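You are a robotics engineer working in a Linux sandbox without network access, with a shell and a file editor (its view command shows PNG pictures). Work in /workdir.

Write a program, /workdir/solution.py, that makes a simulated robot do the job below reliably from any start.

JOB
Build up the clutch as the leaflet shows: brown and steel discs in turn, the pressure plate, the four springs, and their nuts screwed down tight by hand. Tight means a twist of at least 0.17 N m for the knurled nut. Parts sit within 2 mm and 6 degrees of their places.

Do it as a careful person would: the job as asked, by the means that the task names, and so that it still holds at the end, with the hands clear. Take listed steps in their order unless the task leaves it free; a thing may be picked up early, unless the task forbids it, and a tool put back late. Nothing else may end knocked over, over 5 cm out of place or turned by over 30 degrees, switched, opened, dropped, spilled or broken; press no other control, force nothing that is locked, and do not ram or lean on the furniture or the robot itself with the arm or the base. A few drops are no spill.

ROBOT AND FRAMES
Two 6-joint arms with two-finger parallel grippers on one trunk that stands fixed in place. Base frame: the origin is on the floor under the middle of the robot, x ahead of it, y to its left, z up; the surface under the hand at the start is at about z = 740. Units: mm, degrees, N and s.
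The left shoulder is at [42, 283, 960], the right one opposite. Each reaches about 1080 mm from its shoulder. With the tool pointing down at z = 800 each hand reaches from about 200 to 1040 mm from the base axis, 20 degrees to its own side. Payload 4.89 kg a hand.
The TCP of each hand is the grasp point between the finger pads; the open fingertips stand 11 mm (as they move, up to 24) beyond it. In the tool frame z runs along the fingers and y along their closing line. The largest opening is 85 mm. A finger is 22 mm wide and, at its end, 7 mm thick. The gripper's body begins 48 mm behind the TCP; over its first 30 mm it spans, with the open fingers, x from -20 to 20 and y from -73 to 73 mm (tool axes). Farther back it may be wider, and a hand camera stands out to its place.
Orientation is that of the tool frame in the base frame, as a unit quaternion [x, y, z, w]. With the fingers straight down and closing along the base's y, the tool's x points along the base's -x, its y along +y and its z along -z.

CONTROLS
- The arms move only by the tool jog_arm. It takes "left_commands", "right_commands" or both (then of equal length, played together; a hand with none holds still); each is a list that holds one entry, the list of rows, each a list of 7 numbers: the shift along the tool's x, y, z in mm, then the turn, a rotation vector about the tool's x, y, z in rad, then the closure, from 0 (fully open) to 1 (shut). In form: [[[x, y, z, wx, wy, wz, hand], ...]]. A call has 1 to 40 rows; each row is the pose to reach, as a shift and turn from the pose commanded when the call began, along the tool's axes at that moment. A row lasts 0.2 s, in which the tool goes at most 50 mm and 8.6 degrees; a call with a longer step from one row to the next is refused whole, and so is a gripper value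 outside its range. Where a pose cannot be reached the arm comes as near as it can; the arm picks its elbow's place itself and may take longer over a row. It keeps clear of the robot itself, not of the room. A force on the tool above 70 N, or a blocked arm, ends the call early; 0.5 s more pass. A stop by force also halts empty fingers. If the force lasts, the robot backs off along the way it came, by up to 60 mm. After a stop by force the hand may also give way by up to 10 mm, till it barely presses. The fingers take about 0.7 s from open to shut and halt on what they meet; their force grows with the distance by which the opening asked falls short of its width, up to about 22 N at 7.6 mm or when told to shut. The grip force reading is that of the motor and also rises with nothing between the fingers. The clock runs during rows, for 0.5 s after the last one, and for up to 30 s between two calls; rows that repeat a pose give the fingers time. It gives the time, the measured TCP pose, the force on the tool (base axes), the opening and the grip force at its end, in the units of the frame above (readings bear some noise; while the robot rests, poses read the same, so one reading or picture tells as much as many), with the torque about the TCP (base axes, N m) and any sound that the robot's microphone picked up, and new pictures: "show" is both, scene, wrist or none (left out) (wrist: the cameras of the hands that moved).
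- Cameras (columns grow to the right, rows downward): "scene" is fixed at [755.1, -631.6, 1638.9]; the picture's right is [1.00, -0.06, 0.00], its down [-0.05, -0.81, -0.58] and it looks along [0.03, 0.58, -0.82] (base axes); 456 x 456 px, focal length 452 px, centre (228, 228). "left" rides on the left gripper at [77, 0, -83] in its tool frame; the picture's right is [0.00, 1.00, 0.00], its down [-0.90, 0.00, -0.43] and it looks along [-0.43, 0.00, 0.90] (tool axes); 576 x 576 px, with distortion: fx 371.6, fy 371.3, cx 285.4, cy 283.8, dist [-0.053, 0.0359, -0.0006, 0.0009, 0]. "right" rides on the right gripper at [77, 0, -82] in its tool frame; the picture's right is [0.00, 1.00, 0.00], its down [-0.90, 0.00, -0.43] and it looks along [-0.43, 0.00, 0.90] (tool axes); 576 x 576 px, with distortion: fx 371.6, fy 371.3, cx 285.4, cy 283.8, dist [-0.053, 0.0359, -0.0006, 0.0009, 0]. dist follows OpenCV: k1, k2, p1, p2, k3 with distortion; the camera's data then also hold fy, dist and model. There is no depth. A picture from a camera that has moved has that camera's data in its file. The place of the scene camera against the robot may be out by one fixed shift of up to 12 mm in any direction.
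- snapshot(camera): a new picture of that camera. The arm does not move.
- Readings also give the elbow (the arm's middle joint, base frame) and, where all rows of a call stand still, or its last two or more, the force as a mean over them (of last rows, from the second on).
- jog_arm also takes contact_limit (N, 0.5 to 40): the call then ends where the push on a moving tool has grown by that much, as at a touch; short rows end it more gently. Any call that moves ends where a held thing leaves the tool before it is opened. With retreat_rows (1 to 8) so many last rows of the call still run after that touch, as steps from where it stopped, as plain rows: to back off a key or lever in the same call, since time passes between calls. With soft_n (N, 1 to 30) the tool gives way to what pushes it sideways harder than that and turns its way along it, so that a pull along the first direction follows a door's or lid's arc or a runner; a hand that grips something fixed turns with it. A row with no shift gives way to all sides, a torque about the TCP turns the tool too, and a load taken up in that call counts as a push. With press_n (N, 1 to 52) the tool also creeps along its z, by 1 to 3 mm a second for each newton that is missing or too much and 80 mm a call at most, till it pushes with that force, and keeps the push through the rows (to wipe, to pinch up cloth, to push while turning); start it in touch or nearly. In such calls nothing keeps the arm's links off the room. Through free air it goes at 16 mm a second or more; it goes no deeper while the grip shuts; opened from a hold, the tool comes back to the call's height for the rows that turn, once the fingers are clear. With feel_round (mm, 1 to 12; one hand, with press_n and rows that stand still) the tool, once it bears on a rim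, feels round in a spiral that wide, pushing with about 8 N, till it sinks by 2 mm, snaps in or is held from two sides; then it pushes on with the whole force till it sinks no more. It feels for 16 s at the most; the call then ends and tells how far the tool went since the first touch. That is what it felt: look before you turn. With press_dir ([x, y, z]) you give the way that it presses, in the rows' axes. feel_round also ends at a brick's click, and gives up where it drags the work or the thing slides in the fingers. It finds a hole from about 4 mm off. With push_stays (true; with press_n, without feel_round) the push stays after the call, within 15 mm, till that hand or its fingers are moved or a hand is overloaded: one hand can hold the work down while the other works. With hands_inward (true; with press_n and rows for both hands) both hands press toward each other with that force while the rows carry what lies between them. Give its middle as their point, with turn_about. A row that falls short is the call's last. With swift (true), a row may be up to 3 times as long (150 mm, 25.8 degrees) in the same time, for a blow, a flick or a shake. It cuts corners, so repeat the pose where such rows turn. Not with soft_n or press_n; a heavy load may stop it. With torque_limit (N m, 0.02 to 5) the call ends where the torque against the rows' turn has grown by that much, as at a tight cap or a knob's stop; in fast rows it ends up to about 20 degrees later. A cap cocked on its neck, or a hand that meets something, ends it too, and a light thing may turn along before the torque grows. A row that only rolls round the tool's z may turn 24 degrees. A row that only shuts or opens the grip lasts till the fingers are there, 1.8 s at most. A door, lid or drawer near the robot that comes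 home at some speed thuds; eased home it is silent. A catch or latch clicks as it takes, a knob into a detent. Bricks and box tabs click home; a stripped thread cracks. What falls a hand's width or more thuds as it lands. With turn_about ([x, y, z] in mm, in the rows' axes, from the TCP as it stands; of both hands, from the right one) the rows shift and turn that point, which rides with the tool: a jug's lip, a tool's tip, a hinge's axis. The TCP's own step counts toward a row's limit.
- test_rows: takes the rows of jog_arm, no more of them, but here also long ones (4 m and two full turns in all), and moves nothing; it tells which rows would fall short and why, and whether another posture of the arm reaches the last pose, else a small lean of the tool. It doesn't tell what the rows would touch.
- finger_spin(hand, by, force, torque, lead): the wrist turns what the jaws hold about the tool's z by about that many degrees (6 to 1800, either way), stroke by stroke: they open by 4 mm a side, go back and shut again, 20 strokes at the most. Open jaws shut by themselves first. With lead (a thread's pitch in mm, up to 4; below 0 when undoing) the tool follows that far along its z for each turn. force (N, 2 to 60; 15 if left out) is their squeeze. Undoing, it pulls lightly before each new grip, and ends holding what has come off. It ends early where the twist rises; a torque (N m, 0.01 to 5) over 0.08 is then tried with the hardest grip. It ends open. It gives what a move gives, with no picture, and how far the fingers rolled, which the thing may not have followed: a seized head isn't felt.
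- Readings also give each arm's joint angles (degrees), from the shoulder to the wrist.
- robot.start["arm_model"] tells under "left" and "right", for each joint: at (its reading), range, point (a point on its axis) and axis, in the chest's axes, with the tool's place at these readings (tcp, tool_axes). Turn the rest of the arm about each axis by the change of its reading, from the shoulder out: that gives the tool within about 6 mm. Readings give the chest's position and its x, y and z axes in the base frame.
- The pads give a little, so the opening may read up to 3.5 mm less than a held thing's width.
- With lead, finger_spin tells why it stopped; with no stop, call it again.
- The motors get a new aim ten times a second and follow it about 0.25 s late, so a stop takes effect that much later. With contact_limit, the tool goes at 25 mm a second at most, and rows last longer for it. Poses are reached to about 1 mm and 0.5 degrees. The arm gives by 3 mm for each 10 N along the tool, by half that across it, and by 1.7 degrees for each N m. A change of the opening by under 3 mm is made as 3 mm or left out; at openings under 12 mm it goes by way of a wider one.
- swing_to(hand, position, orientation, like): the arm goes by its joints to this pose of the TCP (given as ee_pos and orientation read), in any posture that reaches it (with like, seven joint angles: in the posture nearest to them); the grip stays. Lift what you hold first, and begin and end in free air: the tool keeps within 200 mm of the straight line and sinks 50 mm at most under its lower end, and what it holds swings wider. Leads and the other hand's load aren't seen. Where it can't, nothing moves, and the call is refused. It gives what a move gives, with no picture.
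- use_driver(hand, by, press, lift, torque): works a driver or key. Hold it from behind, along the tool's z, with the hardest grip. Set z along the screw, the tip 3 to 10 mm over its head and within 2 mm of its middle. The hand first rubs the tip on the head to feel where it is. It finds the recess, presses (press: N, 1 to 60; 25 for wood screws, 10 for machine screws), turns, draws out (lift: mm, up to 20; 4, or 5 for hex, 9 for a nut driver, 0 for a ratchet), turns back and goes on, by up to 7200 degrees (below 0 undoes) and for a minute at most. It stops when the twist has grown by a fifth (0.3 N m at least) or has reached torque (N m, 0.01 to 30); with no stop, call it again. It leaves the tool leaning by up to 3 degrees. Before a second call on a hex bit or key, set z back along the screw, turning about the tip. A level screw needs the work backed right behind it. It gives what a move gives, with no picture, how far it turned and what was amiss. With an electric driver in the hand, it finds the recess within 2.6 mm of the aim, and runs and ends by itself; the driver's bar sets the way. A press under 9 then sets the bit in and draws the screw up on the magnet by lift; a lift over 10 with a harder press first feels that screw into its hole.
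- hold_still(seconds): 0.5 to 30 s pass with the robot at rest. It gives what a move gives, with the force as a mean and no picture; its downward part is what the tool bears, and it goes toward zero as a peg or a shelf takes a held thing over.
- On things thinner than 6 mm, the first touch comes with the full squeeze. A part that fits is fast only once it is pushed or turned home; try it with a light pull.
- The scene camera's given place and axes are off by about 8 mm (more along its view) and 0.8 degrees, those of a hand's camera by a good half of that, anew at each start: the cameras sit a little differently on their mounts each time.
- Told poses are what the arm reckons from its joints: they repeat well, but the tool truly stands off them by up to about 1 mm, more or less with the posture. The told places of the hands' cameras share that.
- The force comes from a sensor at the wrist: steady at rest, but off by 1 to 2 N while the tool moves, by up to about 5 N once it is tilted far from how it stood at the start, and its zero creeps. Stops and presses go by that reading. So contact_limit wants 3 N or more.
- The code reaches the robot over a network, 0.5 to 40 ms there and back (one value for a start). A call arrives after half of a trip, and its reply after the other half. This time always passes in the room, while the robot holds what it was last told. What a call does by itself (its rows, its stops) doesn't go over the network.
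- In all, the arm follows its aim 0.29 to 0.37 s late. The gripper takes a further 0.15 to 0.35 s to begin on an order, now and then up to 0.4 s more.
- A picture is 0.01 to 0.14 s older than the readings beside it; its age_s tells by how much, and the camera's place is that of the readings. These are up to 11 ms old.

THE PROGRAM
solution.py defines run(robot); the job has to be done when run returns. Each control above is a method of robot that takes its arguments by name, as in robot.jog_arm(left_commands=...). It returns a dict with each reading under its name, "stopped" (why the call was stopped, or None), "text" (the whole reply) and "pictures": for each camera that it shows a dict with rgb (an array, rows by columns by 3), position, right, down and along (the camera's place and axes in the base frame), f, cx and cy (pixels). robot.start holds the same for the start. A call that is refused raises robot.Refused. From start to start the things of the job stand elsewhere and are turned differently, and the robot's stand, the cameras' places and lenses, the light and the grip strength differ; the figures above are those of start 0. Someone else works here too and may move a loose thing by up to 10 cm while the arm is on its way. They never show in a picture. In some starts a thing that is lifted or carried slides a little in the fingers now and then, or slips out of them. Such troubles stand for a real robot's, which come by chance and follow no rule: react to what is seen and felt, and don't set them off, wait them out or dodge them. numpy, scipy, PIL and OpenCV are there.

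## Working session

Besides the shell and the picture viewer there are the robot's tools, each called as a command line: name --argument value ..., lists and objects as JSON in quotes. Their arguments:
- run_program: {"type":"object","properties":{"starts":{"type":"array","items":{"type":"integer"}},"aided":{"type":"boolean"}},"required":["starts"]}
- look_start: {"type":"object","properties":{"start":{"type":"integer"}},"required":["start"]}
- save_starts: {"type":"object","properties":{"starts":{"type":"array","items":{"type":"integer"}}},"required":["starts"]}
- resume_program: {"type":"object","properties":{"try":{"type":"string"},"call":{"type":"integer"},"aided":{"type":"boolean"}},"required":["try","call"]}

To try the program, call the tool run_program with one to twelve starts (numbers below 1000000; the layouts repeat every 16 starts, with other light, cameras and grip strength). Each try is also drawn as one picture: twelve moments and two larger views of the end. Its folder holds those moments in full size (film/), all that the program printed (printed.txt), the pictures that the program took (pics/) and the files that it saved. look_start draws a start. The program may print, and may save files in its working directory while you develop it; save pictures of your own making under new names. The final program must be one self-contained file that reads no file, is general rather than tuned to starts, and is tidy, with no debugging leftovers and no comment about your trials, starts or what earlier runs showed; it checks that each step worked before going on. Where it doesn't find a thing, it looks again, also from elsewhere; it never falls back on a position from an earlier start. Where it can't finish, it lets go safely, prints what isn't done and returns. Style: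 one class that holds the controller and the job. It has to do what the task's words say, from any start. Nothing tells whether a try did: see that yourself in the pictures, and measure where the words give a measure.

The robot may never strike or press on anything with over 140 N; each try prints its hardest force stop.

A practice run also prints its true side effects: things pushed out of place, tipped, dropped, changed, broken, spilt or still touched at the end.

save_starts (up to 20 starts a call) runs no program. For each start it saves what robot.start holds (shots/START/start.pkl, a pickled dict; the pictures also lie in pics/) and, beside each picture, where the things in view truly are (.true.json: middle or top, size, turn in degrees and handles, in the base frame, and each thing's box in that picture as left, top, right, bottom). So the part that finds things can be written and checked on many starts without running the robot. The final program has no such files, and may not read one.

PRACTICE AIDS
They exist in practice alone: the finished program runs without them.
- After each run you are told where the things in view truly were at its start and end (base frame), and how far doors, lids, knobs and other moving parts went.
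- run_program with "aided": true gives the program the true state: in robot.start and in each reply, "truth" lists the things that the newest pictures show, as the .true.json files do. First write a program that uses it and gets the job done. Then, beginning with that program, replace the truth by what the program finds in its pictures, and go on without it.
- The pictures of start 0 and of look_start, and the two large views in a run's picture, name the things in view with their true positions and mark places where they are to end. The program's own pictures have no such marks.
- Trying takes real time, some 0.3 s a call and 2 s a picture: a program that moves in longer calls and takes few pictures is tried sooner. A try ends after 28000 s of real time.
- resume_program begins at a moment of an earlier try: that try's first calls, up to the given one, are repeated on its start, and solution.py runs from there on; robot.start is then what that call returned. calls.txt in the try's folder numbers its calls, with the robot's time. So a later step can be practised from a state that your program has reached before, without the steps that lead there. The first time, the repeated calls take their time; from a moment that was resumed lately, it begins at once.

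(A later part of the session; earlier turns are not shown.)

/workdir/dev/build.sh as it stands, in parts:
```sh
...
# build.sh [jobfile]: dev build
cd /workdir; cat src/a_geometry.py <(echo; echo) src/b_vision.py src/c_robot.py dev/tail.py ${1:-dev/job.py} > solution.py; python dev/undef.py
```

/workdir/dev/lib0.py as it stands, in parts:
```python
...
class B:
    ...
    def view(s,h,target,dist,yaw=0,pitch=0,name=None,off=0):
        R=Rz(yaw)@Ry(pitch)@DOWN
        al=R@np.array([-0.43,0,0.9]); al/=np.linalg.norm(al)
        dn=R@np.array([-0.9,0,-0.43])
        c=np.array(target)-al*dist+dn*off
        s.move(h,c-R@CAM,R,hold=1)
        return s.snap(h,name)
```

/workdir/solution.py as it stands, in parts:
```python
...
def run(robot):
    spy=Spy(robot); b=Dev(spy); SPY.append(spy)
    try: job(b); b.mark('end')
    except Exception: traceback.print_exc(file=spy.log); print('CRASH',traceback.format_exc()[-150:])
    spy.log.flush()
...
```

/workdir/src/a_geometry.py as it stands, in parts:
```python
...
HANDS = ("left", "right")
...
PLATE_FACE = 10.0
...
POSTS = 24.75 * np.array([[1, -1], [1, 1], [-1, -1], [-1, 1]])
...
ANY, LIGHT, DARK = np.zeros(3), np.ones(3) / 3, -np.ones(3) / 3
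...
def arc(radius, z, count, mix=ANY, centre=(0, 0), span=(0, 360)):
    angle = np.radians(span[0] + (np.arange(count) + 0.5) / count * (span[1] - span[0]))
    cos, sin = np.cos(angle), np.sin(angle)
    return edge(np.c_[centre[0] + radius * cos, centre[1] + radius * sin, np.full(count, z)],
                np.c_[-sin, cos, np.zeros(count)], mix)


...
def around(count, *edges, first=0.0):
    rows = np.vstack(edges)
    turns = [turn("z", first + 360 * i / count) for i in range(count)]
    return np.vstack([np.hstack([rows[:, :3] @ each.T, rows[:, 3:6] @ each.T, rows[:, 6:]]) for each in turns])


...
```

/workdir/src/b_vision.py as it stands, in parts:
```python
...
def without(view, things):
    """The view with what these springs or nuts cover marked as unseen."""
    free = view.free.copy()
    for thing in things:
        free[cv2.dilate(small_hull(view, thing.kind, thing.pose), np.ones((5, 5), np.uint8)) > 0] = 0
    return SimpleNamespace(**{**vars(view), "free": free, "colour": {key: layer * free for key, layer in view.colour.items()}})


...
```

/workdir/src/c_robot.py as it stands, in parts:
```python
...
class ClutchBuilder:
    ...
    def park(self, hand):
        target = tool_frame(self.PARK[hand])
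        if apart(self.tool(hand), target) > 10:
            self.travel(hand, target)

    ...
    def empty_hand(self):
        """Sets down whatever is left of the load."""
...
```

```bash
cd /workdir; sed -n 330,670p src/c_robot.py; cat dev/tail.py
```

```text
                options.append((cost, grasp))
        best = np.inf, None
        for cost, grasp in sorted(options, key=lambda each: each[0]):
            if cost < best[0]:
                cost += self.best_goal(hand, inv(grasp) @ thing.pose, site)[0] if site else 0
                best = min(best, (cost, grasp), key=lambda each: each[0])
        return best

    def jig_site(self, kind, post):
        """The poses in which a part may hover over its place."""
        def between_posts(goal):
            closing = yaw_of(inv(self.jig) @ goal)
            return 0.0 if kind in SMALL or abs(wrap(closing, 90)) < 10 else np.inf

        step = 10 if kind in SMALL else 30 if kind in DISCS else 90
        seats = [self.jig @ frame(turn("z", yaw), (*post, self.HOVER[kind])) for yaw in range(0, 360, step)]
        return SimpleNamespace(seats=seats, lift=45 if kind in DISCS else 3, lean=14, cost=between_posts)

    def free_places(self, kind, obstacles):
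        """Places that both hands may reach and where a part of this kind has room, the best first."""
        def gaps(places):
            return (norm(places[:, None, :2] - obstacles[:, :2], axis=2) - obstacles[:, 2]).min(1) - RADIUS[kind]

        bare = ring_mean(self.bare, np.ones_like(self.bare), 0, RADIUS[kind] + 14)[0][::4, ::4].ravel()
        places = map_points(self.bench)[::4, ::4].reshape(-1, 3)
        far = np.max([norm(places[:, :2] - self.shoulder[hand][:2], axis=1) for hand in HANDS], axis=0)
        far -= WALL_MIDDLE.get(kind, 0) / 2
        merit = np.minimum(gaps(places), 45) + 200 * bare - np.maximum(0, far - 860) / 3 - far / 50
        merit[(gaps(places) < 4) | (bare < 0.85) | (far > 960) | (places[:, 0] < 590 + RADIUS[kind] / 2)] = -np.inf
        found = []
        while merit.max() > -np.inf and len(found) < 12:
            found.append(places[merit.argmax()])
            merit[norm(places - found[-1], axis=1) < 20] = -np.inf
        rails = [place for place in self.vacated if kind not in SMALL and gaps(place[None])[0] > 4]
        return found + sorted(rails, key=lambda place: place[0] + place[1])

    def bench_sites(self, thing, onward=None):
        """Sites to set a thing down at, upright, from which the left hand can take it onward."""
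        kind, obstacles = thing.kind, self.obstacles(thing)
        tilts = (22, -22, 158, -158, 90) if kind in SMALL and tilt_of(thing.pose) > 45 else (0,)
        middle = frame(None, (0, 0, HEIGHT[kind] / 2))
        for place in self.free_places(kind, obstacles):
            there = part(kind, frame(None, place))
            if onward is None or self.best_grasp("left", there, onward)[0] < np.inf:
                seats = [there.pose @ middle @ frame(turn("z", yaw) @ turn("y", tilt)) @ inv(middle)
                         for yaw in range(0, 360, 15) for tilt in tilts]
                yield SimpleNamespace(seats=seats, lift=50, lean=45,
                                      cost=lambda goal: self.crowding(goal, kind, obstacles))

    # ------------------------------------------------------------ handling

    def holds(self, hand, kind):
        return abs(self.opening(hand) - WIDTH[kind] + 1) < 4

    def load_pose(self):
        return self.tool(self.load.hand) @ self.load.held

    def pick(self, hand, thing, site):
        """Takes a thing up so that it can go on to a site; tells whether the hand holds it."""
        kind = thing.kind
        view, thing = (None, thing) if thing.astray else self.find_again(hand, thing)
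        grasp = self.best_grasp(hand, thing, site, view)[1] if thing else None
        if grasp is None:
            return False
        self.tried.append(grasp)
        held = inv(grasp) @ thing.pose
        above = frame(None, (0, 0, 35) if kind in SMALL else thing.pose[:3, 2] * (25 if kind in DISCS else 35))
        self.closure[hand] = 1 - GAPE[kind] / 85
        self.travel(hand, above @ grasp)
        pose = fit_closer(self.look(hand), thing, view)
        if pose is None:
            return False
        grasp = pose @ inv(held)
        self.settle(hand, above @ grasp, 0.6)
        self.move(hand, grasp, pace=4, contact_limit=5)
        if apart(self.tool(hand), grasp) < (6 if kind in DISCS or tilt_of(pose) > 45 else 2.5):
            self.open_to(hand, 0)
        if not self.holds(hand, kind):
            self.open_to(hand, GAPE[kind])
            self.move(hand, above @ self.tool(hand), pace=12)
            return False
        self.forget(thing)
        if kind in DISCS and tilt_of(pose) < 2 and abs(pose[2, 3] - self.bench - RAIL_TOP) < 4:
            self.vacated.append(pose[:3, 3])
        self.load = SimpleNamespace(hand=hand, kind=kind, held=inv(self.tool(hand)) @ pose)
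        return self.move(hand, raised(self.tool(hand), 45), pace=12) and self.holds(hand, kind)

    def in_hand(self, slack=0.2):
        """Measures how the load sits in the fingers now; tells whether it is still there."""
        load = self.load
        seen, share = fit_held(self.look(load.hand), load.kind, load.held, slack)
        if not self.holds(load.hand, load.kind) or share < (0.3 if load.kind == "spring" else 0.4):
            return False
        slid = apart(load.held, seen) > 1.5 or abs(yaw_of(inv(load.held) @ seen)) > 1.2
        if slid or slack >= 1 or load.kind not in DISCS:
            load.held = seen
        return True

    def haul(self, target):
        """Takes the load to a pose of the tool, low over the bench and high near the basket."""
        hand, kind, poses = self.load.hand, self.load.kind, []
        body = np.vstack([gripper_cloud(WIDTH[kind]), apply(self.load.held, rim_points(kind))])
        for pose in (self.tool(hand), *self.path(hand, self.tool(hand), target, 30)):
            points = apply(pose, body)
            heights = np.interp(norm(points[:, :2] - self.jig[:2, 3], axis=1), (85, 130),
                                (140, 55) if kind in DISCS else (125, 48))
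            poses.append(raised(pose, (self.bench + heights - points[:, 2]).max()))
        return self.move(hand, *poses, target, pace=30) and self.holds(hand, kind)

    def lower(self, height, pace, limit):
        """Lowers the load till it touches or its underside is that high."""
        self.move(self.load.hand, raised(self.tool(self.load.hand), self.bench + height - self.load_pose()[2, 3]),
                  pace=pace, contact_limit=limit)

    def let_go(self):
        hand, kind, self.load = self.load.hand, self.load.kind, None
        self.open_to(hand, WIDTH[kind] + 12)
        self.move(hand, raised(self.tool(hand), 50), pace=15)

    def put_down(self, site):
        """Sets the load down at a site on the bench; tells whether it got there."""
        hand = self.load.hand
        goal = self.best_goal(hand, self.load.held, site)[1]
        if goal is None or not self.haul(raised(goal, 22)) or apart(self.tool(hand), raised(goal, 22)) > 10:
            return False
        self.move(hand, raised(goal, -3), pace=1.5, contact_limit=3)
        place = middle_of(self.load.kind, goal @ self.load.held)
        self.things.append(part(self.load.kind, frame(None, place - (0, 0, HEIGHT[self.load.kind] / 2))))
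        self.let_go()
        return True

    def empty_hand(self):
        """Sets down whatever is left of the load."""
        hand, kind = self.load.hand, self.load.kind
        for site in self.bench_sites(part(kind, self.load_pose())):
            if not self.holds(hand, kind) or self.put_down(site):
                break
        if self.load and self.holds(hand, kind):
            self.lower(-3, 3, 4)
        if self.load:
            self.let_go()

    def recover(self):
        """After a mishap with the load, frees the hand and looks where the part has got to."""
        hand = self.load.hand
        self.trouble = self.load_pose()
        self.empty_hand()
        self.take_stock(self.look_from(hand, tool_frame((*self.tool(hand)[:2, 3] - (30, 0), self.bench + 330))))

    def relay(self, thing, onward):
        """Sets a thing upright where the left hand can take it; tells whether there was a way to try."""
        hands = [hand for hand in HANDS if self.best_grasp(hand, thing)[0] < np.inf]
        for site in self.bench_sites(thing, onward) if hands else ():
            cost, hand = min((self.best_grasp(hand, thing, site)[0], hand) for hand in hands)
            if cost < np.inf:
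                if self.pick(hand, thing, site):
                    self.put_down(site)
                return True
        return False

    def carry(self, site):
        """Brings the left hand's load over its place, making up for any slide; tells whether it is there."""
        goal = self.best_goal("left", self.load.held, site)[1] if self.in_hand(1.0) else None
        if goal is None or not self.haul(raised(goal, 15)):
            return False
        seat = goal @ self.load.held
        for tolerance in np.linspace(0.6, 1.6, 6):
            if not self.in_hand():
                return False
            goal, error = seat @ inv(self.load.held), self.load_pose()[:3, 3] - seat[:3, 3]
            if max(norm(error * (1, 1, 0.5)), angle_between(self.tool("left"), goal)) < tolerance:
                return True
            self.move("left", raised(goal, 5), goal, pace=4, contact_limit=6)
            if apart(self.tool("left"), goal) < 4.5:
                self.settle("left", goal)
            elif tolerance > 0.7:
                break
            else:
                self.move("left", raised(goal, 15), pace=10)
        return False

    def fetch(self, kind, site):
        """Does the next thing towards getting a part over its place; tells whether the left hand has it there."""
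        things = self.stock(kind)
        options = [(self.best_grasp("left", thing, site)[0], thing) for thing in things]
        options.sort(key=lambda each: (each[0] if self.trouble is None else apart(each[1].pose, self.trouble),
                                       -each[1].pose[1, 3]))
        for cost, thing in options:
            if cost < np.inf and not (thing.astray and kind == "nut"):
                return self.pick("left", thing, site) and self.carry(site)
            if self.relay(thing, site):
                return False
        self.forget(*things)
        return False

    # ------------------------------------------------------------ the job

    def spin(self, angle):
        """Turns a nut on; tells whether it has come up tight."""
        self.reading = self.robot.finger_spin(hand="left", by=angle, lead=1.0, force=15, torque=self.torques[0])
        self.closure["left"] = float(np.clip(1 - self.opening("left") / 85, 0, 1))
        return "torque asked" in (self.reading["stopped"] or "")

    def put_in(self):
        """Lets the load go in its place; lifts it off again if it doesn't go down."""
        kind, start = self.load.kind, self.tool("left")
        if kind in self.LOWERING:
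            aim, enough = self.LOWERING[kind]
            self.lower(aim + 6, 3, 5)
            self.lower(aim, 1.5, 4)
            if kind == "nut":
                self.jog("left", [[0.0] * 6 + [1.0]] * 4, press_n=4)
            if self.load_pose()[2, 3] > self.bench + enough:
                self.move("left", raised(start, 10), pace=5)
                return
        if kind == "nut":
            self.spin(450)
        self.let_go()

    def wipe(self, pose):
        """Turns a disc that hangs on the hub or the walls with the shut fingertips till it drops."""
        local = inv(self.jig) @ pose
        sweep = np.linspace(12, -12, 13) * (1 if wrap(yaw_of(local), 30) > 0 else -1)
        tips = tool_frame((58.5, 0, 90), 90) @ frame(None, (0, 0, -fingertip(0)))
        strokes = [[self.jig @ frame(turn("z", side + angle)) @ tips @ frame(turn("z", roll)) for angle in sweep]
                   for side in range(0, 360, 90) for roll in (0, 180)]
        stroke = min(strokes, key=lambda each: max(self.strain("left", end, 30) for end in each[::6])
                     + 2 * apply(inv(pose), each[6][:3, 3])[2])
        self.open_to("left", 0)
        self.travel("left", stroke[0])
        self.move("left", raised(stroke[0], HUB_TOP - 90), pace=1.5, contact_limit=3)
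        depth = self.tool("left")[2, 3] - stroke[0][2, 3] - 1
        self.move("left", *(raised(each, depth) for each in stroke), contact_limit=20)
        self.move("left", raised(self.tool("left"), 55), pace=15)

    def note_astray(self, kind, pose):
        self.things.append(part(kind, pose, astray=True))
        self.trouble = pose

    def flat_part_sits(self, kind):
        """Tells whether a disc or the plate lies in its place; one that lies amiss is noted or eased in."""
        for _ in range(5):
            pose = self.trace(kind)
            if pose is None:
                return False
            if apart(pose, raised(self.jig, self.seat_height())) < 3.5 and tilt_of(pose) < 2.5:
                return True
            if any(self.best_grasp(hand, part(kind, pose))[0] < np.inf for hand in HANDS):
                self.note_astray(kind, pose)
                return False
            if kind in DISCS and self.off_jig(pose) < 15:
                self.wipe(pose)
        raise RuntimeError(f"a {NAMES[kind]} is stuck at the basket")

    def small_part_sits(self, kind, post):
        """Tells whether a spring or a nut is on its post; one that lies amiss on the plate is noted."""
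        foot, face = self.jig @ frame(None, (*post, 0)), self.seat_height() + PLATE_FACE + 0.7
        for yaw in (-25, 20, -115, 110):
            view = self.inspect(yaw)
            height = height_on_post(view, kind, foot, (face, 82, POST_TOP) if kind == "spring" else (NUT_SEAT, 104))
            if height is not None and height < (face + 4 if kind == "spring" else STUD_TOP - 2):
                return True
            strays = [raised(foot, height)] if height is not None else [
                pose for pose in find_small(without(view, self.on_posts()), kind, self.bench + face)
                if self.off_jig(pose) < 75
                and norm(apply(inv(self.jig), middle_of(kind, pose))[:2] - POSTS, axis=1).min() > 11]
            if strays:
                self.note_astray(kind, strays[0])
            self.take_stock(view)
            if strays or yaw > 0 and not self.missing(kind):
                break
        return False

    def mount_part(self, kind, post=(0, 0)):
        """Puts a part of this kind in its place and sees that it sits there."""
        site = self.jig_site(kind, post)
        self.trouble, self.tried = None, []
        may_sit = kind in SMALL and self.missing(kind)
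        for _ in range(16):
            if may_sit and (self.small_part_sits(kind, post) if kind in SMALL else self.flat_part_sits(kind)):
                self.mounted.append(kind)
                return
            arrived = self.fetch(kind, site)
            if arrived:
                self.put_in()
            if self.load:
                self.recover()
            self.forget(*(thing for thing in self.things if thing.astray))
            may_sit = arrived or self.trouble is not None and self.missing(kind)
        raise RuntimeError(f"a {NAMES[kind]} could not be put in its place")

    def tighten(self, post):
        """Screws a started nut down till it twice stops at the torque, at the foot of its thread."""
        foot = self.jig @ frame(None, (*post, 0))
        grips = [tool_frame(foot[:3, 3] + (0, 0, NUT_SEAT + 9.5), yaw, lean) @ frame(None, (0, 0, 7 - fingertip(24)))
                 for lean in range(13) for yaw in (-15, -5, -25, 5, -35)]
        grip = next((pose for pose in grips if self.strain("left", pose, 3) < np.inf), grips[-5])
        self.open_to("left", WIDTH["nut"] + 12)
        self.travel("left", raised(grip, 25))
        stops, was_seated = 0, False
        for _ in range(14):
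            self.move("left", raised(grip, 3), grip, pace=4, contact_limit=8)
            self.settle("left", grip, 0.6)
            height = height_on_post(self.look("left"), "nut", foot, (NUT_SEAT, 104))
            seated = height is not None and height < NUT_SEAT + 2.2
            if seated and stops > 1:
                self.move("left", raised(grip, 45), pace=15)
                return
            if self.spin(720):
                stops += 1
            elif was_seated:
                self.torques = self.torques[1:] or self.torques
            was_seated = seated
            if self.opening("left") < WIDTH["nut"] + 8:
                self.open_to("left", WIDTH["nut"] + 12)
        raise RuntimeError("a nut did not come down tight")

    def build(self):
        """Does the job step by step; where it cannot go on, it frees the hands and tells what is left."""
        steps = [("find the basket", self.locate_jig, ())]
        steps += [(f"lay {NAMES[kind]} (disc {i + 1})", self.mount_part, (kind,)) for i, kind in enumerate(STACK)]
        steps += [("lay the pressure plate", self.mount_part, ("plate",))]
        steps += [(f"set spring {i + 1}", self.mount_part, ("spring", post)) for i, post in enumerate(POSTS)]
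        for i, post in enumerate(POSTS):
            steps += [(f"start nut {i + 1}", self.mount_part, ("nut", post)), (f"tighten nut {i + 1}", self.tighten, (post,))]
        try:
            while steps:
                steps[0][1](*steps[0][2])
                steps.pop(0)
            print("The clutch is built up.")
        except (RuntimeError, self.robot.Refused) as error:
            print(f"Stopped: {error}. Not done: {', '.join(step[0] for step in steps)}.")
        if self.load:
            self.empty_hand()
        for hand in HANDS:
            self.park(hand)


# ---- dev harness
import pickle, sys, time, traceback
NAME={'lined friction disc':'brown','plain steel disc':'steel','pressure plate':'plate','coil spring':'spring','knurled nut':'nut'}
def fm(a,n=1): return '['+' '.join(f'{x:.{n}f}' for x in np.ravel(a))+']'
def rv(P): return np.degrees(Rotation.from_matrix(P[:3,:3]).as_rotvec())
QUIET=1
class Spy:
    def __init__(s,r): s.r=r; s.start=r.start; s.Refused=r.Refused; s.n=0; s.last=None; s.snap=None; s.log=open('log.txt','w')
    def __getattr__(s,k):
        f=getattr(s.r,k)
        def g(**kw):
            s.n+=1; r=f(**kw); s.last=r
            if k=='snapshot': s.snap=r; return r
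            if k=='test_rows': return r
            h=kw.get('hand') or ('left' if 'left_commands' in kw else 'right' if 'right_commands' in kw else 'left')
            rows=kw.get(h+'_commands',[[]])[0]; o={a:b for a,b in kw.items() if 'commands' not in a and a!='hand'}
            who='>'.join([f.name for f in traceback.extract_stack()[:-1] if f.name not in('jog','run','g','<module>','_run_module_as_main','_run_code','job','build')][-3:])
            if 'settle' not in who and not(QUIET and not r['stopped'] and 'heard' not in r['text'] and ('>'+who).split('>')[-2] in('travel','park')): print(s.n,who,h[0],len(rows),o or '',f"t{r['time']:.0f}",fm(r[h+'_ee_pos']),'F',fm(r[h+'_wrist_force']),'M',fm(r[h+'_moment'],2),'op',r[h+'_opening'],r[h+'_grasp_force'],(r['stopped'] or '')[:60],*[l for l in r['text'].split('\n') if l.split(':')[0] not in KNOWN and not l.startswith('stopped') and 'joints allow' not in l],file=s.log,flush=True)
            return r
        return g
KNOWN={'time','chest position','chest axes',''}|{h+'_'+k for h in HANDS for k in('ee_pos','orientation','wrist_force','moment','opening','grasp_force','joint angles','elbow','mean force')}
def say(spy,*a): print(*a,file=spy.log,flush=True)
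class Dev(ClutchBuilder):
    nv=0
    def truth(s,kind,pose):
        T=s.robot.snap.get('truth') if s.robot.snap else None
        if not T: return ''
        T=T['things'] if isinstance(T,dict) else T
        c=apply(pose,(0,0,HEIGHT[kind]/2)); tt=[t for t in T if NAME.get(t['name'])==kind]
        if not tt: return 'no truth'
        t=min(tt,key=lambda t:norm(c-t['centre']))
        return f"est-true {fm(c-t['centre'])} tilt {tilt_of(pose):.1f}/{t['tilt']} yaw {wrap(yaw_of(pose)-t['yaw'],90 if kind=='plate' else 30):.1f}"
    def look(s,hand):
        v=super().look(hand); s.nv+=1; r=s.robot.snap; who=traceback.extract_stack()[-2].name
        name=f'v{s.robot.n:03d}'
        pickle.dump(dict(pic=r['pictures'][hand],tool=v.tool,opening=v.opening,mount=s.mount[hand],balance=s.balance[hand],truth=r.get('truth'),who=who,hand=hand,jig=s.jig,bench=s.bench),open(name+'.pkl','wb'))
        T=r.get('truth'); extra=''
        if T and s.jig is not None and norm(v.tool[:2,3]-s.jig[:2,3])<130:
            T=T['things'] if isinstance(T,dict) else T
            extra=' '.join(f"{NAME[t['name']][:2]}{fm(np.array(t['centre'])-s.jig[:3,3])}t{t['tilt']}y{wrap(t['yaw'],30):.0f}" for t in T if t['name'] in NAME and norm(np.array(t['centre'][:2])-s.jig[:2,3])<150 and t['centre'][2]>s.bench+18)
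        say(s.robot,s.robot.n,'LOOK',who,hand[0],extra); return v
    def in_hand(s,*a,**k):
        held=s.load.held; ok=super().in_hand(*a,**k); new=fit_held.pose; kind=s.load.kind
        d=inv(held)@new; say(s.robot,'   in_hand',kind,'' if ok else 'LOST',f'{fit_held.share:.2f}','change',fm(new[:3,3]-held[:3,3]),fm(rv(d)),s.truth(kind,s.tool(s.load.hand)@new))
        return ok
    def note(name):
        def f(s,*a,**k):
            d=' '.join(x if isinstance(x,str) else x.kind+fm(x.pose[:3,3],0)+f't{tilt_of(x.pose):.0f}' if hasattr(x,'kind') else '' for x in a)
            if name in('mount_part','tighten'): s.mark(name+' '+d)
            else: say(s.robot,'>>',s.robot.n,name,d)
            t=time.process_time(); r=getattr(ClutchBuilder,name)(s,*a,**k)
            if r is False: say(s.robot,'<< FALSE',s.robot.n,name)
            return r
        return f
    for _n in 'mount_part tighten pick relay carry put_down recover wipe flat_part_sits small_part_sits survey empty_hand'.split(): locals()[_n]=note(_n)
    def settle(s,hand,target,*a):
        n=s.robot.n; super().settle(hand,target,*a); say(s.robot,'   settled',s.robot.n-n,fm(s.tool(hand)[:3,3]-target[:3,3],2),f'{angle_between(s.tool(hand),target):.2f}')
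    def mark(s,name):
        st={k:v for k,v in s.__dict__.items() if k not in('robot','reading','haul','move')}
        pickle.dump(st,open(f'state_{s.robot.n:03d}.pkl','wb')); say(s.robot,'== MARK',s.robot.n,name)
    def locate_jig(s):
        super().locate_jig(); say(s.robot,'jig',fm(s.jig[:3,3],2),f'{yaw_of(s.jig):.2f}','offset',fm(s.offset['left'][:3,3],2))
        say(s.robot,'things',*[t.kind[:2]+fm(t.pose[:2,3],0) for t in s.things])
_fit_held=fit_held
def fit_held(*a):
    h,sh=_fit_held(*a); fit_held.share=sh; fit_held.pose=h; return h,sh
_fa=find_astray
def find_astray(v,k,place,known):
    p=_fa(v,k,place,known); say(SPY[0],'   astray',k,None if p is None else fm(p[:3,3])+f' t{tilt_of(p):.1f}'); return p
_fib,_hop=find_in_basket,height_on_post
def find_in_basket(v,k,J,seat):
    p=_fib(v,k,J,seat); say(SPY[0],'   basket',k,f'{seat:.1f}',None if p is None else fm(p[:3,3]-J[:3,3])+f' t{tilt_of(p):.1f} y{wrap(yaw_of(p),30):.1f}'); return p
def height_on_post(v,k,*a):
    h=_hop(v,k,*a); say(SPY[0],'   post',k,h and round(h,1)); return h
SPY=[]
def run(robot):
    spy=Spy(robot); b=Dev(spy); SPY.append(spy)
    try: job(b); b.mark('end')
    except Exception: traceback.print_exc(file=spy.log); print('CRASH',traceback.format_exc()[-150:])
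    spy.log.flush()
def restore(b,path):
    b.__dict__.update(pickle.load(open(path,'rb'))); b.robot.n=int(path[-7:-4])
def which(b):
    for i in range(16):
        if norm(np.subtract(pickle.load(open(f'/workdir/shots/{i}/start.pkl','rb'))['left_ee_pos'],b.robot.start['left_ee_pos']))<1.5: return i
    return int(b.robot.start['left_ee_pos'][0]*10)
```

```bash
cd /workdir; python - <<'E'
p='src/c_robot.py'; s=open(p).read()
old=s[s.index("        for i, post in enumerate(POSTS):\n            steps += [(f\"start nut"):]
new='''        for i, post in enumerate(POSTS):
            steps.append((f"start nut {i + 1}", self.mount_part, ("nut", post)))
            steps.append((f"tighten nut {i + 1}", self.tighten, (post,)))
        for done, (_, step, arguments) in enumerate(steps):
            try:
                step(*arguments)
            except (RuntimeError, ValueError, self.robot.Refused) as error:
                print(f"Stopped: {error}. Not done: {', '.join(name for name, _, _ in steps[done:])}.")
                break
        else:
            print("The clutch is built up.")
        self.stand_clear()
'''
s=s.replace(old,new)
s=s.replace('''    def build(self):
''','''    def stand_clear(self):
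        """Sets down what is held and takes both hands away."""
        try:
            if self.load:
                self.empty_hand()
            for hand in HANDS:
                self.park(hand)
        except self.robot.Refused as error:
            print(f"The hands could not be taken clear: {error}.")

    def build(self):
''')
open(p,'w').write(s)
p='src/b_vision.py'; s=open(p).read()
s=s.replace('''    return SimpleNamespace(**{**vars(view), "free": free, "colour": {key: layer * free for key, layer in view.colour.items()}})
''','''    colour = {name: layer * free for name, layer in view.colour.items()}
    return SimpleNamespace(**{**vars(view), "free": free, "colour": colour})
''')
open(p,'w').write(s)
E
cat > dev/final.sh <<'E'
#!/bin/bash
cd /workdir
{ cat src/a_geometry.py; echo; echo; cat src/b_vision.py src/c_robot.py; printf '\n\ndef run(robot):\n    ClutchBuilder(robot).build()\n'; } > solution.py
python dev/undef.py x; awk 'length>120{print FILENAME": "FNR": "length}' solution.py; wc -l solution.py
E
chmod +x dev/final.sh; dev/final.sh; cat dev/undef.py; grep -n -B2 -A3 '^# -----' solution.py; tail -30 solution.py; ls; ls runs 2>/dev/null | tail
```

```text
unused {'run'}
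solution.py: 262: 122
1404 solution.py
import symtable,builtins,re,sys
src=open('/workdir/solution.py').read(); top=symtable.symtable(src,'s','exec')
known={s.get_name() for s in top.get_symbols() if s.is_assigned() or s.is_imported() or s.is_namespace()}|set(dir(builtins))
used=set()
def walk(t):
    for s in t.get_symbols():
        if s.is_global() and s.is_referenced():
            used.add(s.get_name())
            if s.get_name() not in known: print('UNDEFINED',s.get_name(),'in',t.get_name())
    for c in t.get_children(): walk(c)
walk(top)
defs=set(re.findall(r'def (\w+)',src))|set(re.findall(r'self\.(\w+)(?:, self\.\w+)* = ',src))|set(re.findall(r'^    ([A-Z_]+)',src,re.M))|{n for l in re.findall(r'^\s+((?:self\.\w+, )+self\.\w+) = ',src,re.M) for n in re.findall(r'self\.(\w+)',l)}|{'MAX_ROLL'}
for n in set(re.findall(r'self\.(\w+)',src))-defs: print('ATTR?',n)
if len(sys.argv)>1: print('unused',known-set(dir(builtins))-used)
47-
48-
49:# ---------------------------------------------------------------- geometry
50-
51-def turn(axis, angle):
52-    return Rotation.from_euler(axis, angle, degrees=True).as_matrix()
--
145-
146-
147:# ---------------------------------------------------------------- outlines
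148-# An outline is an array with a row for each point on an edge: place, direction and colour mix.
149-# Seen from above, the inner side of an edge lies to the left of its direction.
150-
--
291-
292-
293:# ---------------------------------------------------------------- pictures
294-
295-def camera_frame(picture):
296-    left, _, right = np.linalg.svd(np.array([picture["right"], picture["down"], picture["along"]]).T)
--
727-
728-
729:# ---------------------------------------------------------------- the robot and its job
730-
731-class ClutchBuilder:
732-    TRAVEL = 180.0
        try:
            if self.load:
                self.empty_hand()
            for hand in HANDS:
                self.park(hand)
        except self.robot.Refused as error:
            print(f"The hands could not be taken clear: {error}.")

    def build(self):
        """Does the job step by step; where it cannot go on, it frees the hands and tells what is left."""
        steps = [("find the basket", self.locate_jig, ())]
        steps += [(f"lay {NAMES[kind]} (disc {i + 1})", self.mount_part, (kind,)) for i, kind in enumerate(STACK)]
        steps += [("lay the pressure plate", self.mount_part, ("plate",))]
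        steps += [(f"set spring {i + 1}", self.mount_part, ("spring", post)) for i, post in enumerate(POSTS)]
        for i, post in enumerate(POSTS):
            steps.append((f"start nut {i + 1}", self.mount_part, ("nut", post)))
            steps.append((f"tighten nut {i + 1}", self.tighten, (post,)))
        for done, (_, step, arguments) in enumerate(steps):
            try:
                step(*arguments)
            except (RuntimeError, ValueError, self.robot.Refused) as error:
                print(f"Stopped: {error}. Not done: {', '.join(name for name, _, _ in steps[done:])}.")
                break
        else:
            print("The clutch is built up.")
        self.stand_clear()


def run(robot):
    ClutchBuilder(robot).build()
dev
pics
runs
shots
solution.py
src
start0
view
019_start22
019_start23
019_start24
019_start25
019_start26
019_start27
019_start28
019_start29
019_start30
019_start31
```

```bash
cd /workdir; cat dev/lg.sh; dev/lg.sh 19_28 'spin|post|MARK.*tighten' 30 330
```

```text
#!/bin/bash
# lg.sh run[_start] [from-pattern] [n] [width]
r=${1%_*}; s=${1#*_}; [ "$s" = "$1" ] && s='*'
f=$(ls -d /workdir/runs/$(printf %03d $r)_start$s | head -1)/log.txt
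sed -n "/${2:-.}/,\$p" $f | sed -E 's/ (br|st|pl|sp)\[[-0-9. ]*\]t[01]y-?[0-9]+//g' | grep -v "pick>open_to\|LOOK find\|LOOK pick\|settled" | cut -c1-${4:-170} | head -${3:-60}
```

```bash
cd /workdir; grep -n "spin\|post nut\|MARK.*tighten" runs/019_start28/log.txt | cut -c1-330 | head -14; echo; grep -n "spin\|post nut\|MARK.*tighten" runs/019_start25/log.txt | cut -c1-330 | head -10; sed -n 262p solution.py; ls runs/019_start25 | grep -v pkl; head -c 1500 runs/019_start25/calls.txt
```

```text
325:286 mount_part>put_in>spin l 0 {'by': 450, 'lead': 1.0, 'force': 15, 'torque': 0.27} t527 [855.4 24.4 868.2] F [-0.6 0.3 -0.1] M [-0.02 -0.11 -0.02] op 36.0 0.0  fingers rolled: 450.0 strokes: 4
331:   post nut 102.5
332:== MARK 291 tighten 
337:   post nut 103.0
338:296 f>tighten>spin l 0 {'by': 720, 'lead': 1.0, 'force': 15, 'torque': 0.27} t594 [855.0 25.0 863.6] F [-0.5 -0.6 0.1] M [0.10 -0.10 0.01] op 36.0 0.1  fingers rolled: 720.0 strokes: 6
342:   post nut 101.1
343:301 f>tighten>spin l 0 {'by': 720, 'lead': 1.0, 'force': 15, 'torque': 0.27} t648 [854.9 24.7 862.9] F [0.4 -0.5 -1.0] M [0.11 0.05 -0.01] op 36.0 0.0  fingers rolled: 720.0 strokes: 6
347:   post nut 98.8
348:304 f>tighten>spin l 0 {'by': 720, 'lead': 1.0, 'force': 15, 'torque': 0.27} t725 [855.1 25.1 863.5] F [-0.5 -0.1 -0.1] M [0.04 -0.07 -0.02] op 35.7 0.0 it turns too hard, or the strokes slip, at about 0.23 N m fingers rolled: 590.0 strokes: 9
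352:   post nut 98.2
353:307 f>tighten>spin l 0 {'by': 720, 'lead': 1.0, 'force': 15, 'torque': 0.27} t804 [854.7 24.9 864.4] F [-0.5 0.4 -0.2] M [-0.05 -0.10 -0.03] op 36.7 0.1  fingers rolled: 594.0 strokes: 10
357:   post nut 98.5
358:310 f>tighten>spin l 0 {'by': 720, 'lead': 1.0, 'force': 15, 'torque': 0.27} t878 [855.6 24.9 864.9] F [0.1 0.6 -0.3] M [-0.06 0.02 -0.01] op 36.7 0.0  fingers rolled: 690.0 strokes: 9
362:   post nut 98.3

348:307 mount_part>put_in>spin l 0 {'by': 450, 'lead': 1.0, 'force': 15, 'torque': 0.27} t576 [902.9 75.3 868.6] F [-1.1 0.0 -0.3] M [0.01 -0.19 0.02] op 36.0 0.0  fingers rolled: 450.0 strokes: 4
354:   post nut 102.7
355:== MARK 312 tighten 
360:   post nut 103.5
361:319 f>tighten>spin l 0 {'by': 720, 'lead': 1.0, 'force': 15, 'torque': 0.27} t646 [904.4 74.8 862.3] F [-0.4 0.0 -0.2] M [-0.01 -0.07 0.01] op 35.7 0.0  fingers rolled: 720.0 strokes: 6
365:   post nut 101.6
366:325 f>tighten>spin l 0 {'by': 720, 'lead': 1.0, 'force': 15, 'torque': 0.27} t704 [904.2 74.7 862.4] F [-0.4 1.5 -0.2] M [-0.20 -0.07 0.01] op 35.7 0.1  fingers rolled: 720.0 strokes: 6
370:   post nut 99.5
371:329 f>tighten>spin l 0 {'by': 720, 'lead': 1.0, 'force': 15, 'torque': 0.27} t783 [904.6 74.7 863.7] F [-0.6 1.0 0.0] M [-0.12 -0.10 -0.01] op 36.0 0.0 the twist at the wrist rose to the torque asked for fingers rolled: 546.0 strokes: 10
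375:   post nut 99.1
                        around(4, arc(12.3, PLATE_FACE, 16, LIGHT, POSTS[1]), arc(10.55, PLATE_FACE, 16, DARK, POSTS[1])),
calls.txt
film
film.png
log.txt
pics
printed.txt
solution.py
1 2.5 s jog_arm
2 4.8 s jog_arm
3 4.8 s snapshot
4 9.4 s jog_arm
5 9.4 s snapshot
6 14.1 s jog_arm
7 16.6 s jog_arm
8 16.6 s snapshot
9 20.9 s jog_arm
10 20.9 s snapshot
11 25.4 s jog_arm
12 25.4 s snapshot
13 27.8 s jog_arm
14 27.8 s snapshot
15 31.7 s jog_arm
16 31.7 s snapshot
17 34.2 s jog_arm
18 34.2 s snapshot
19 38.2 s jog_arm
20 38.2 s snapshot
21 41.3 s jog_arm
22 41.3 s snapshot
23 49.2 s jog_arm
24 49.2 s snapshot
25 54.3 s jog_arm
26 54.3 s snapshot
27 56.6 s jog_arm
28 58.5 s jog_arm
29 60.2 s jog_arm
30 60.2 s snapshot
31 64.8 s jog_arm
32 64.8 s snapshot
33 66.8 s jog_arm
34 68.0 s jog_arm
35 69.3 s jog_arm
36 70.6 s jog_arm
37 71.9 s jog_arm
38 71.9 s snapshot
39 73.6 s jog_arm
40 75.3 s jog_arm
41 77.6 s jog_arm
42 79.9 s jog_arm
43 79.9 s snapshot
44 84.9 s jog_arm
45 84.9 s snapshot
46 90.0 s jog_arm
47 90.0 s snapshot
48 92.3 s jog_arm
49 94.2 s jog_arm
50 95.8 s jog_arm
51 95.8 s snapshot
52 99.3 s jog_arm
53 99.3 s snapshot
54 101.3 s jog_arm
55 101.3 s snapshot
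56 103.1 s jog_arm
57 104.8 s jog_arm
58 106.9 s jog_arm
59 109.0 s jog_arm
60 109.0 s snapshot
61 113.8 s jog_arm
62 113.8 s snapshot
63 119.2 s jog_arm
64 119.2 s snapshot
65 120.5 s jog_arm
66 122.8 s jog_arm
67 124.5 s jog_arm
68 126.2 s jog_arm
69 126.2 s snapshot
70 129.8 s jog_arm
71 129.8 s snapshot
72 131.8 s jog_arm
73 133.0 s jog_arm
74 134.3 s jog_arm
75 134.3 s snapshot
76 136.3 s jog_arm
77 137.9 s jog_arm
78 140.2 s jog_arm
79 142.3 s jog_arm
80 142.3 s snapshot
81 147.1 s jog_arm
```

```bash
cd /workdir; python - <<'E'
p='src/a_geometry.py'; s=open(p).read()
s=s.replace('''                        around(4, arc(12.3, PLATE_FACE, 16, LIGHT, POSTS[1]), arc(10.55, PLATE_FACE, 16, DARK, POSTS[1])),
''','''                        around(4, arc(12.3, PLATE_FACE, 16, LIGHT, POSTS[1]),
                               arc(10.55, PLATE_FACE, 16, DARK, POSTS[1])),
''')
open(p,'w').write(s)
p='src/c_robot.py'; s=open(p).read()
s=s.replace('''            if seated and stops > 1:
                self.move''','''            if seated and stops > 1:
                print(f"Nut {self.mounted.count('nut')} is down and tight at {self.torques[0]} N m.")
                self.move''')
open(p,'w').write(s)
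E
dev/final.sh
```

```text
unused {'run'}
1406 solution.py
```

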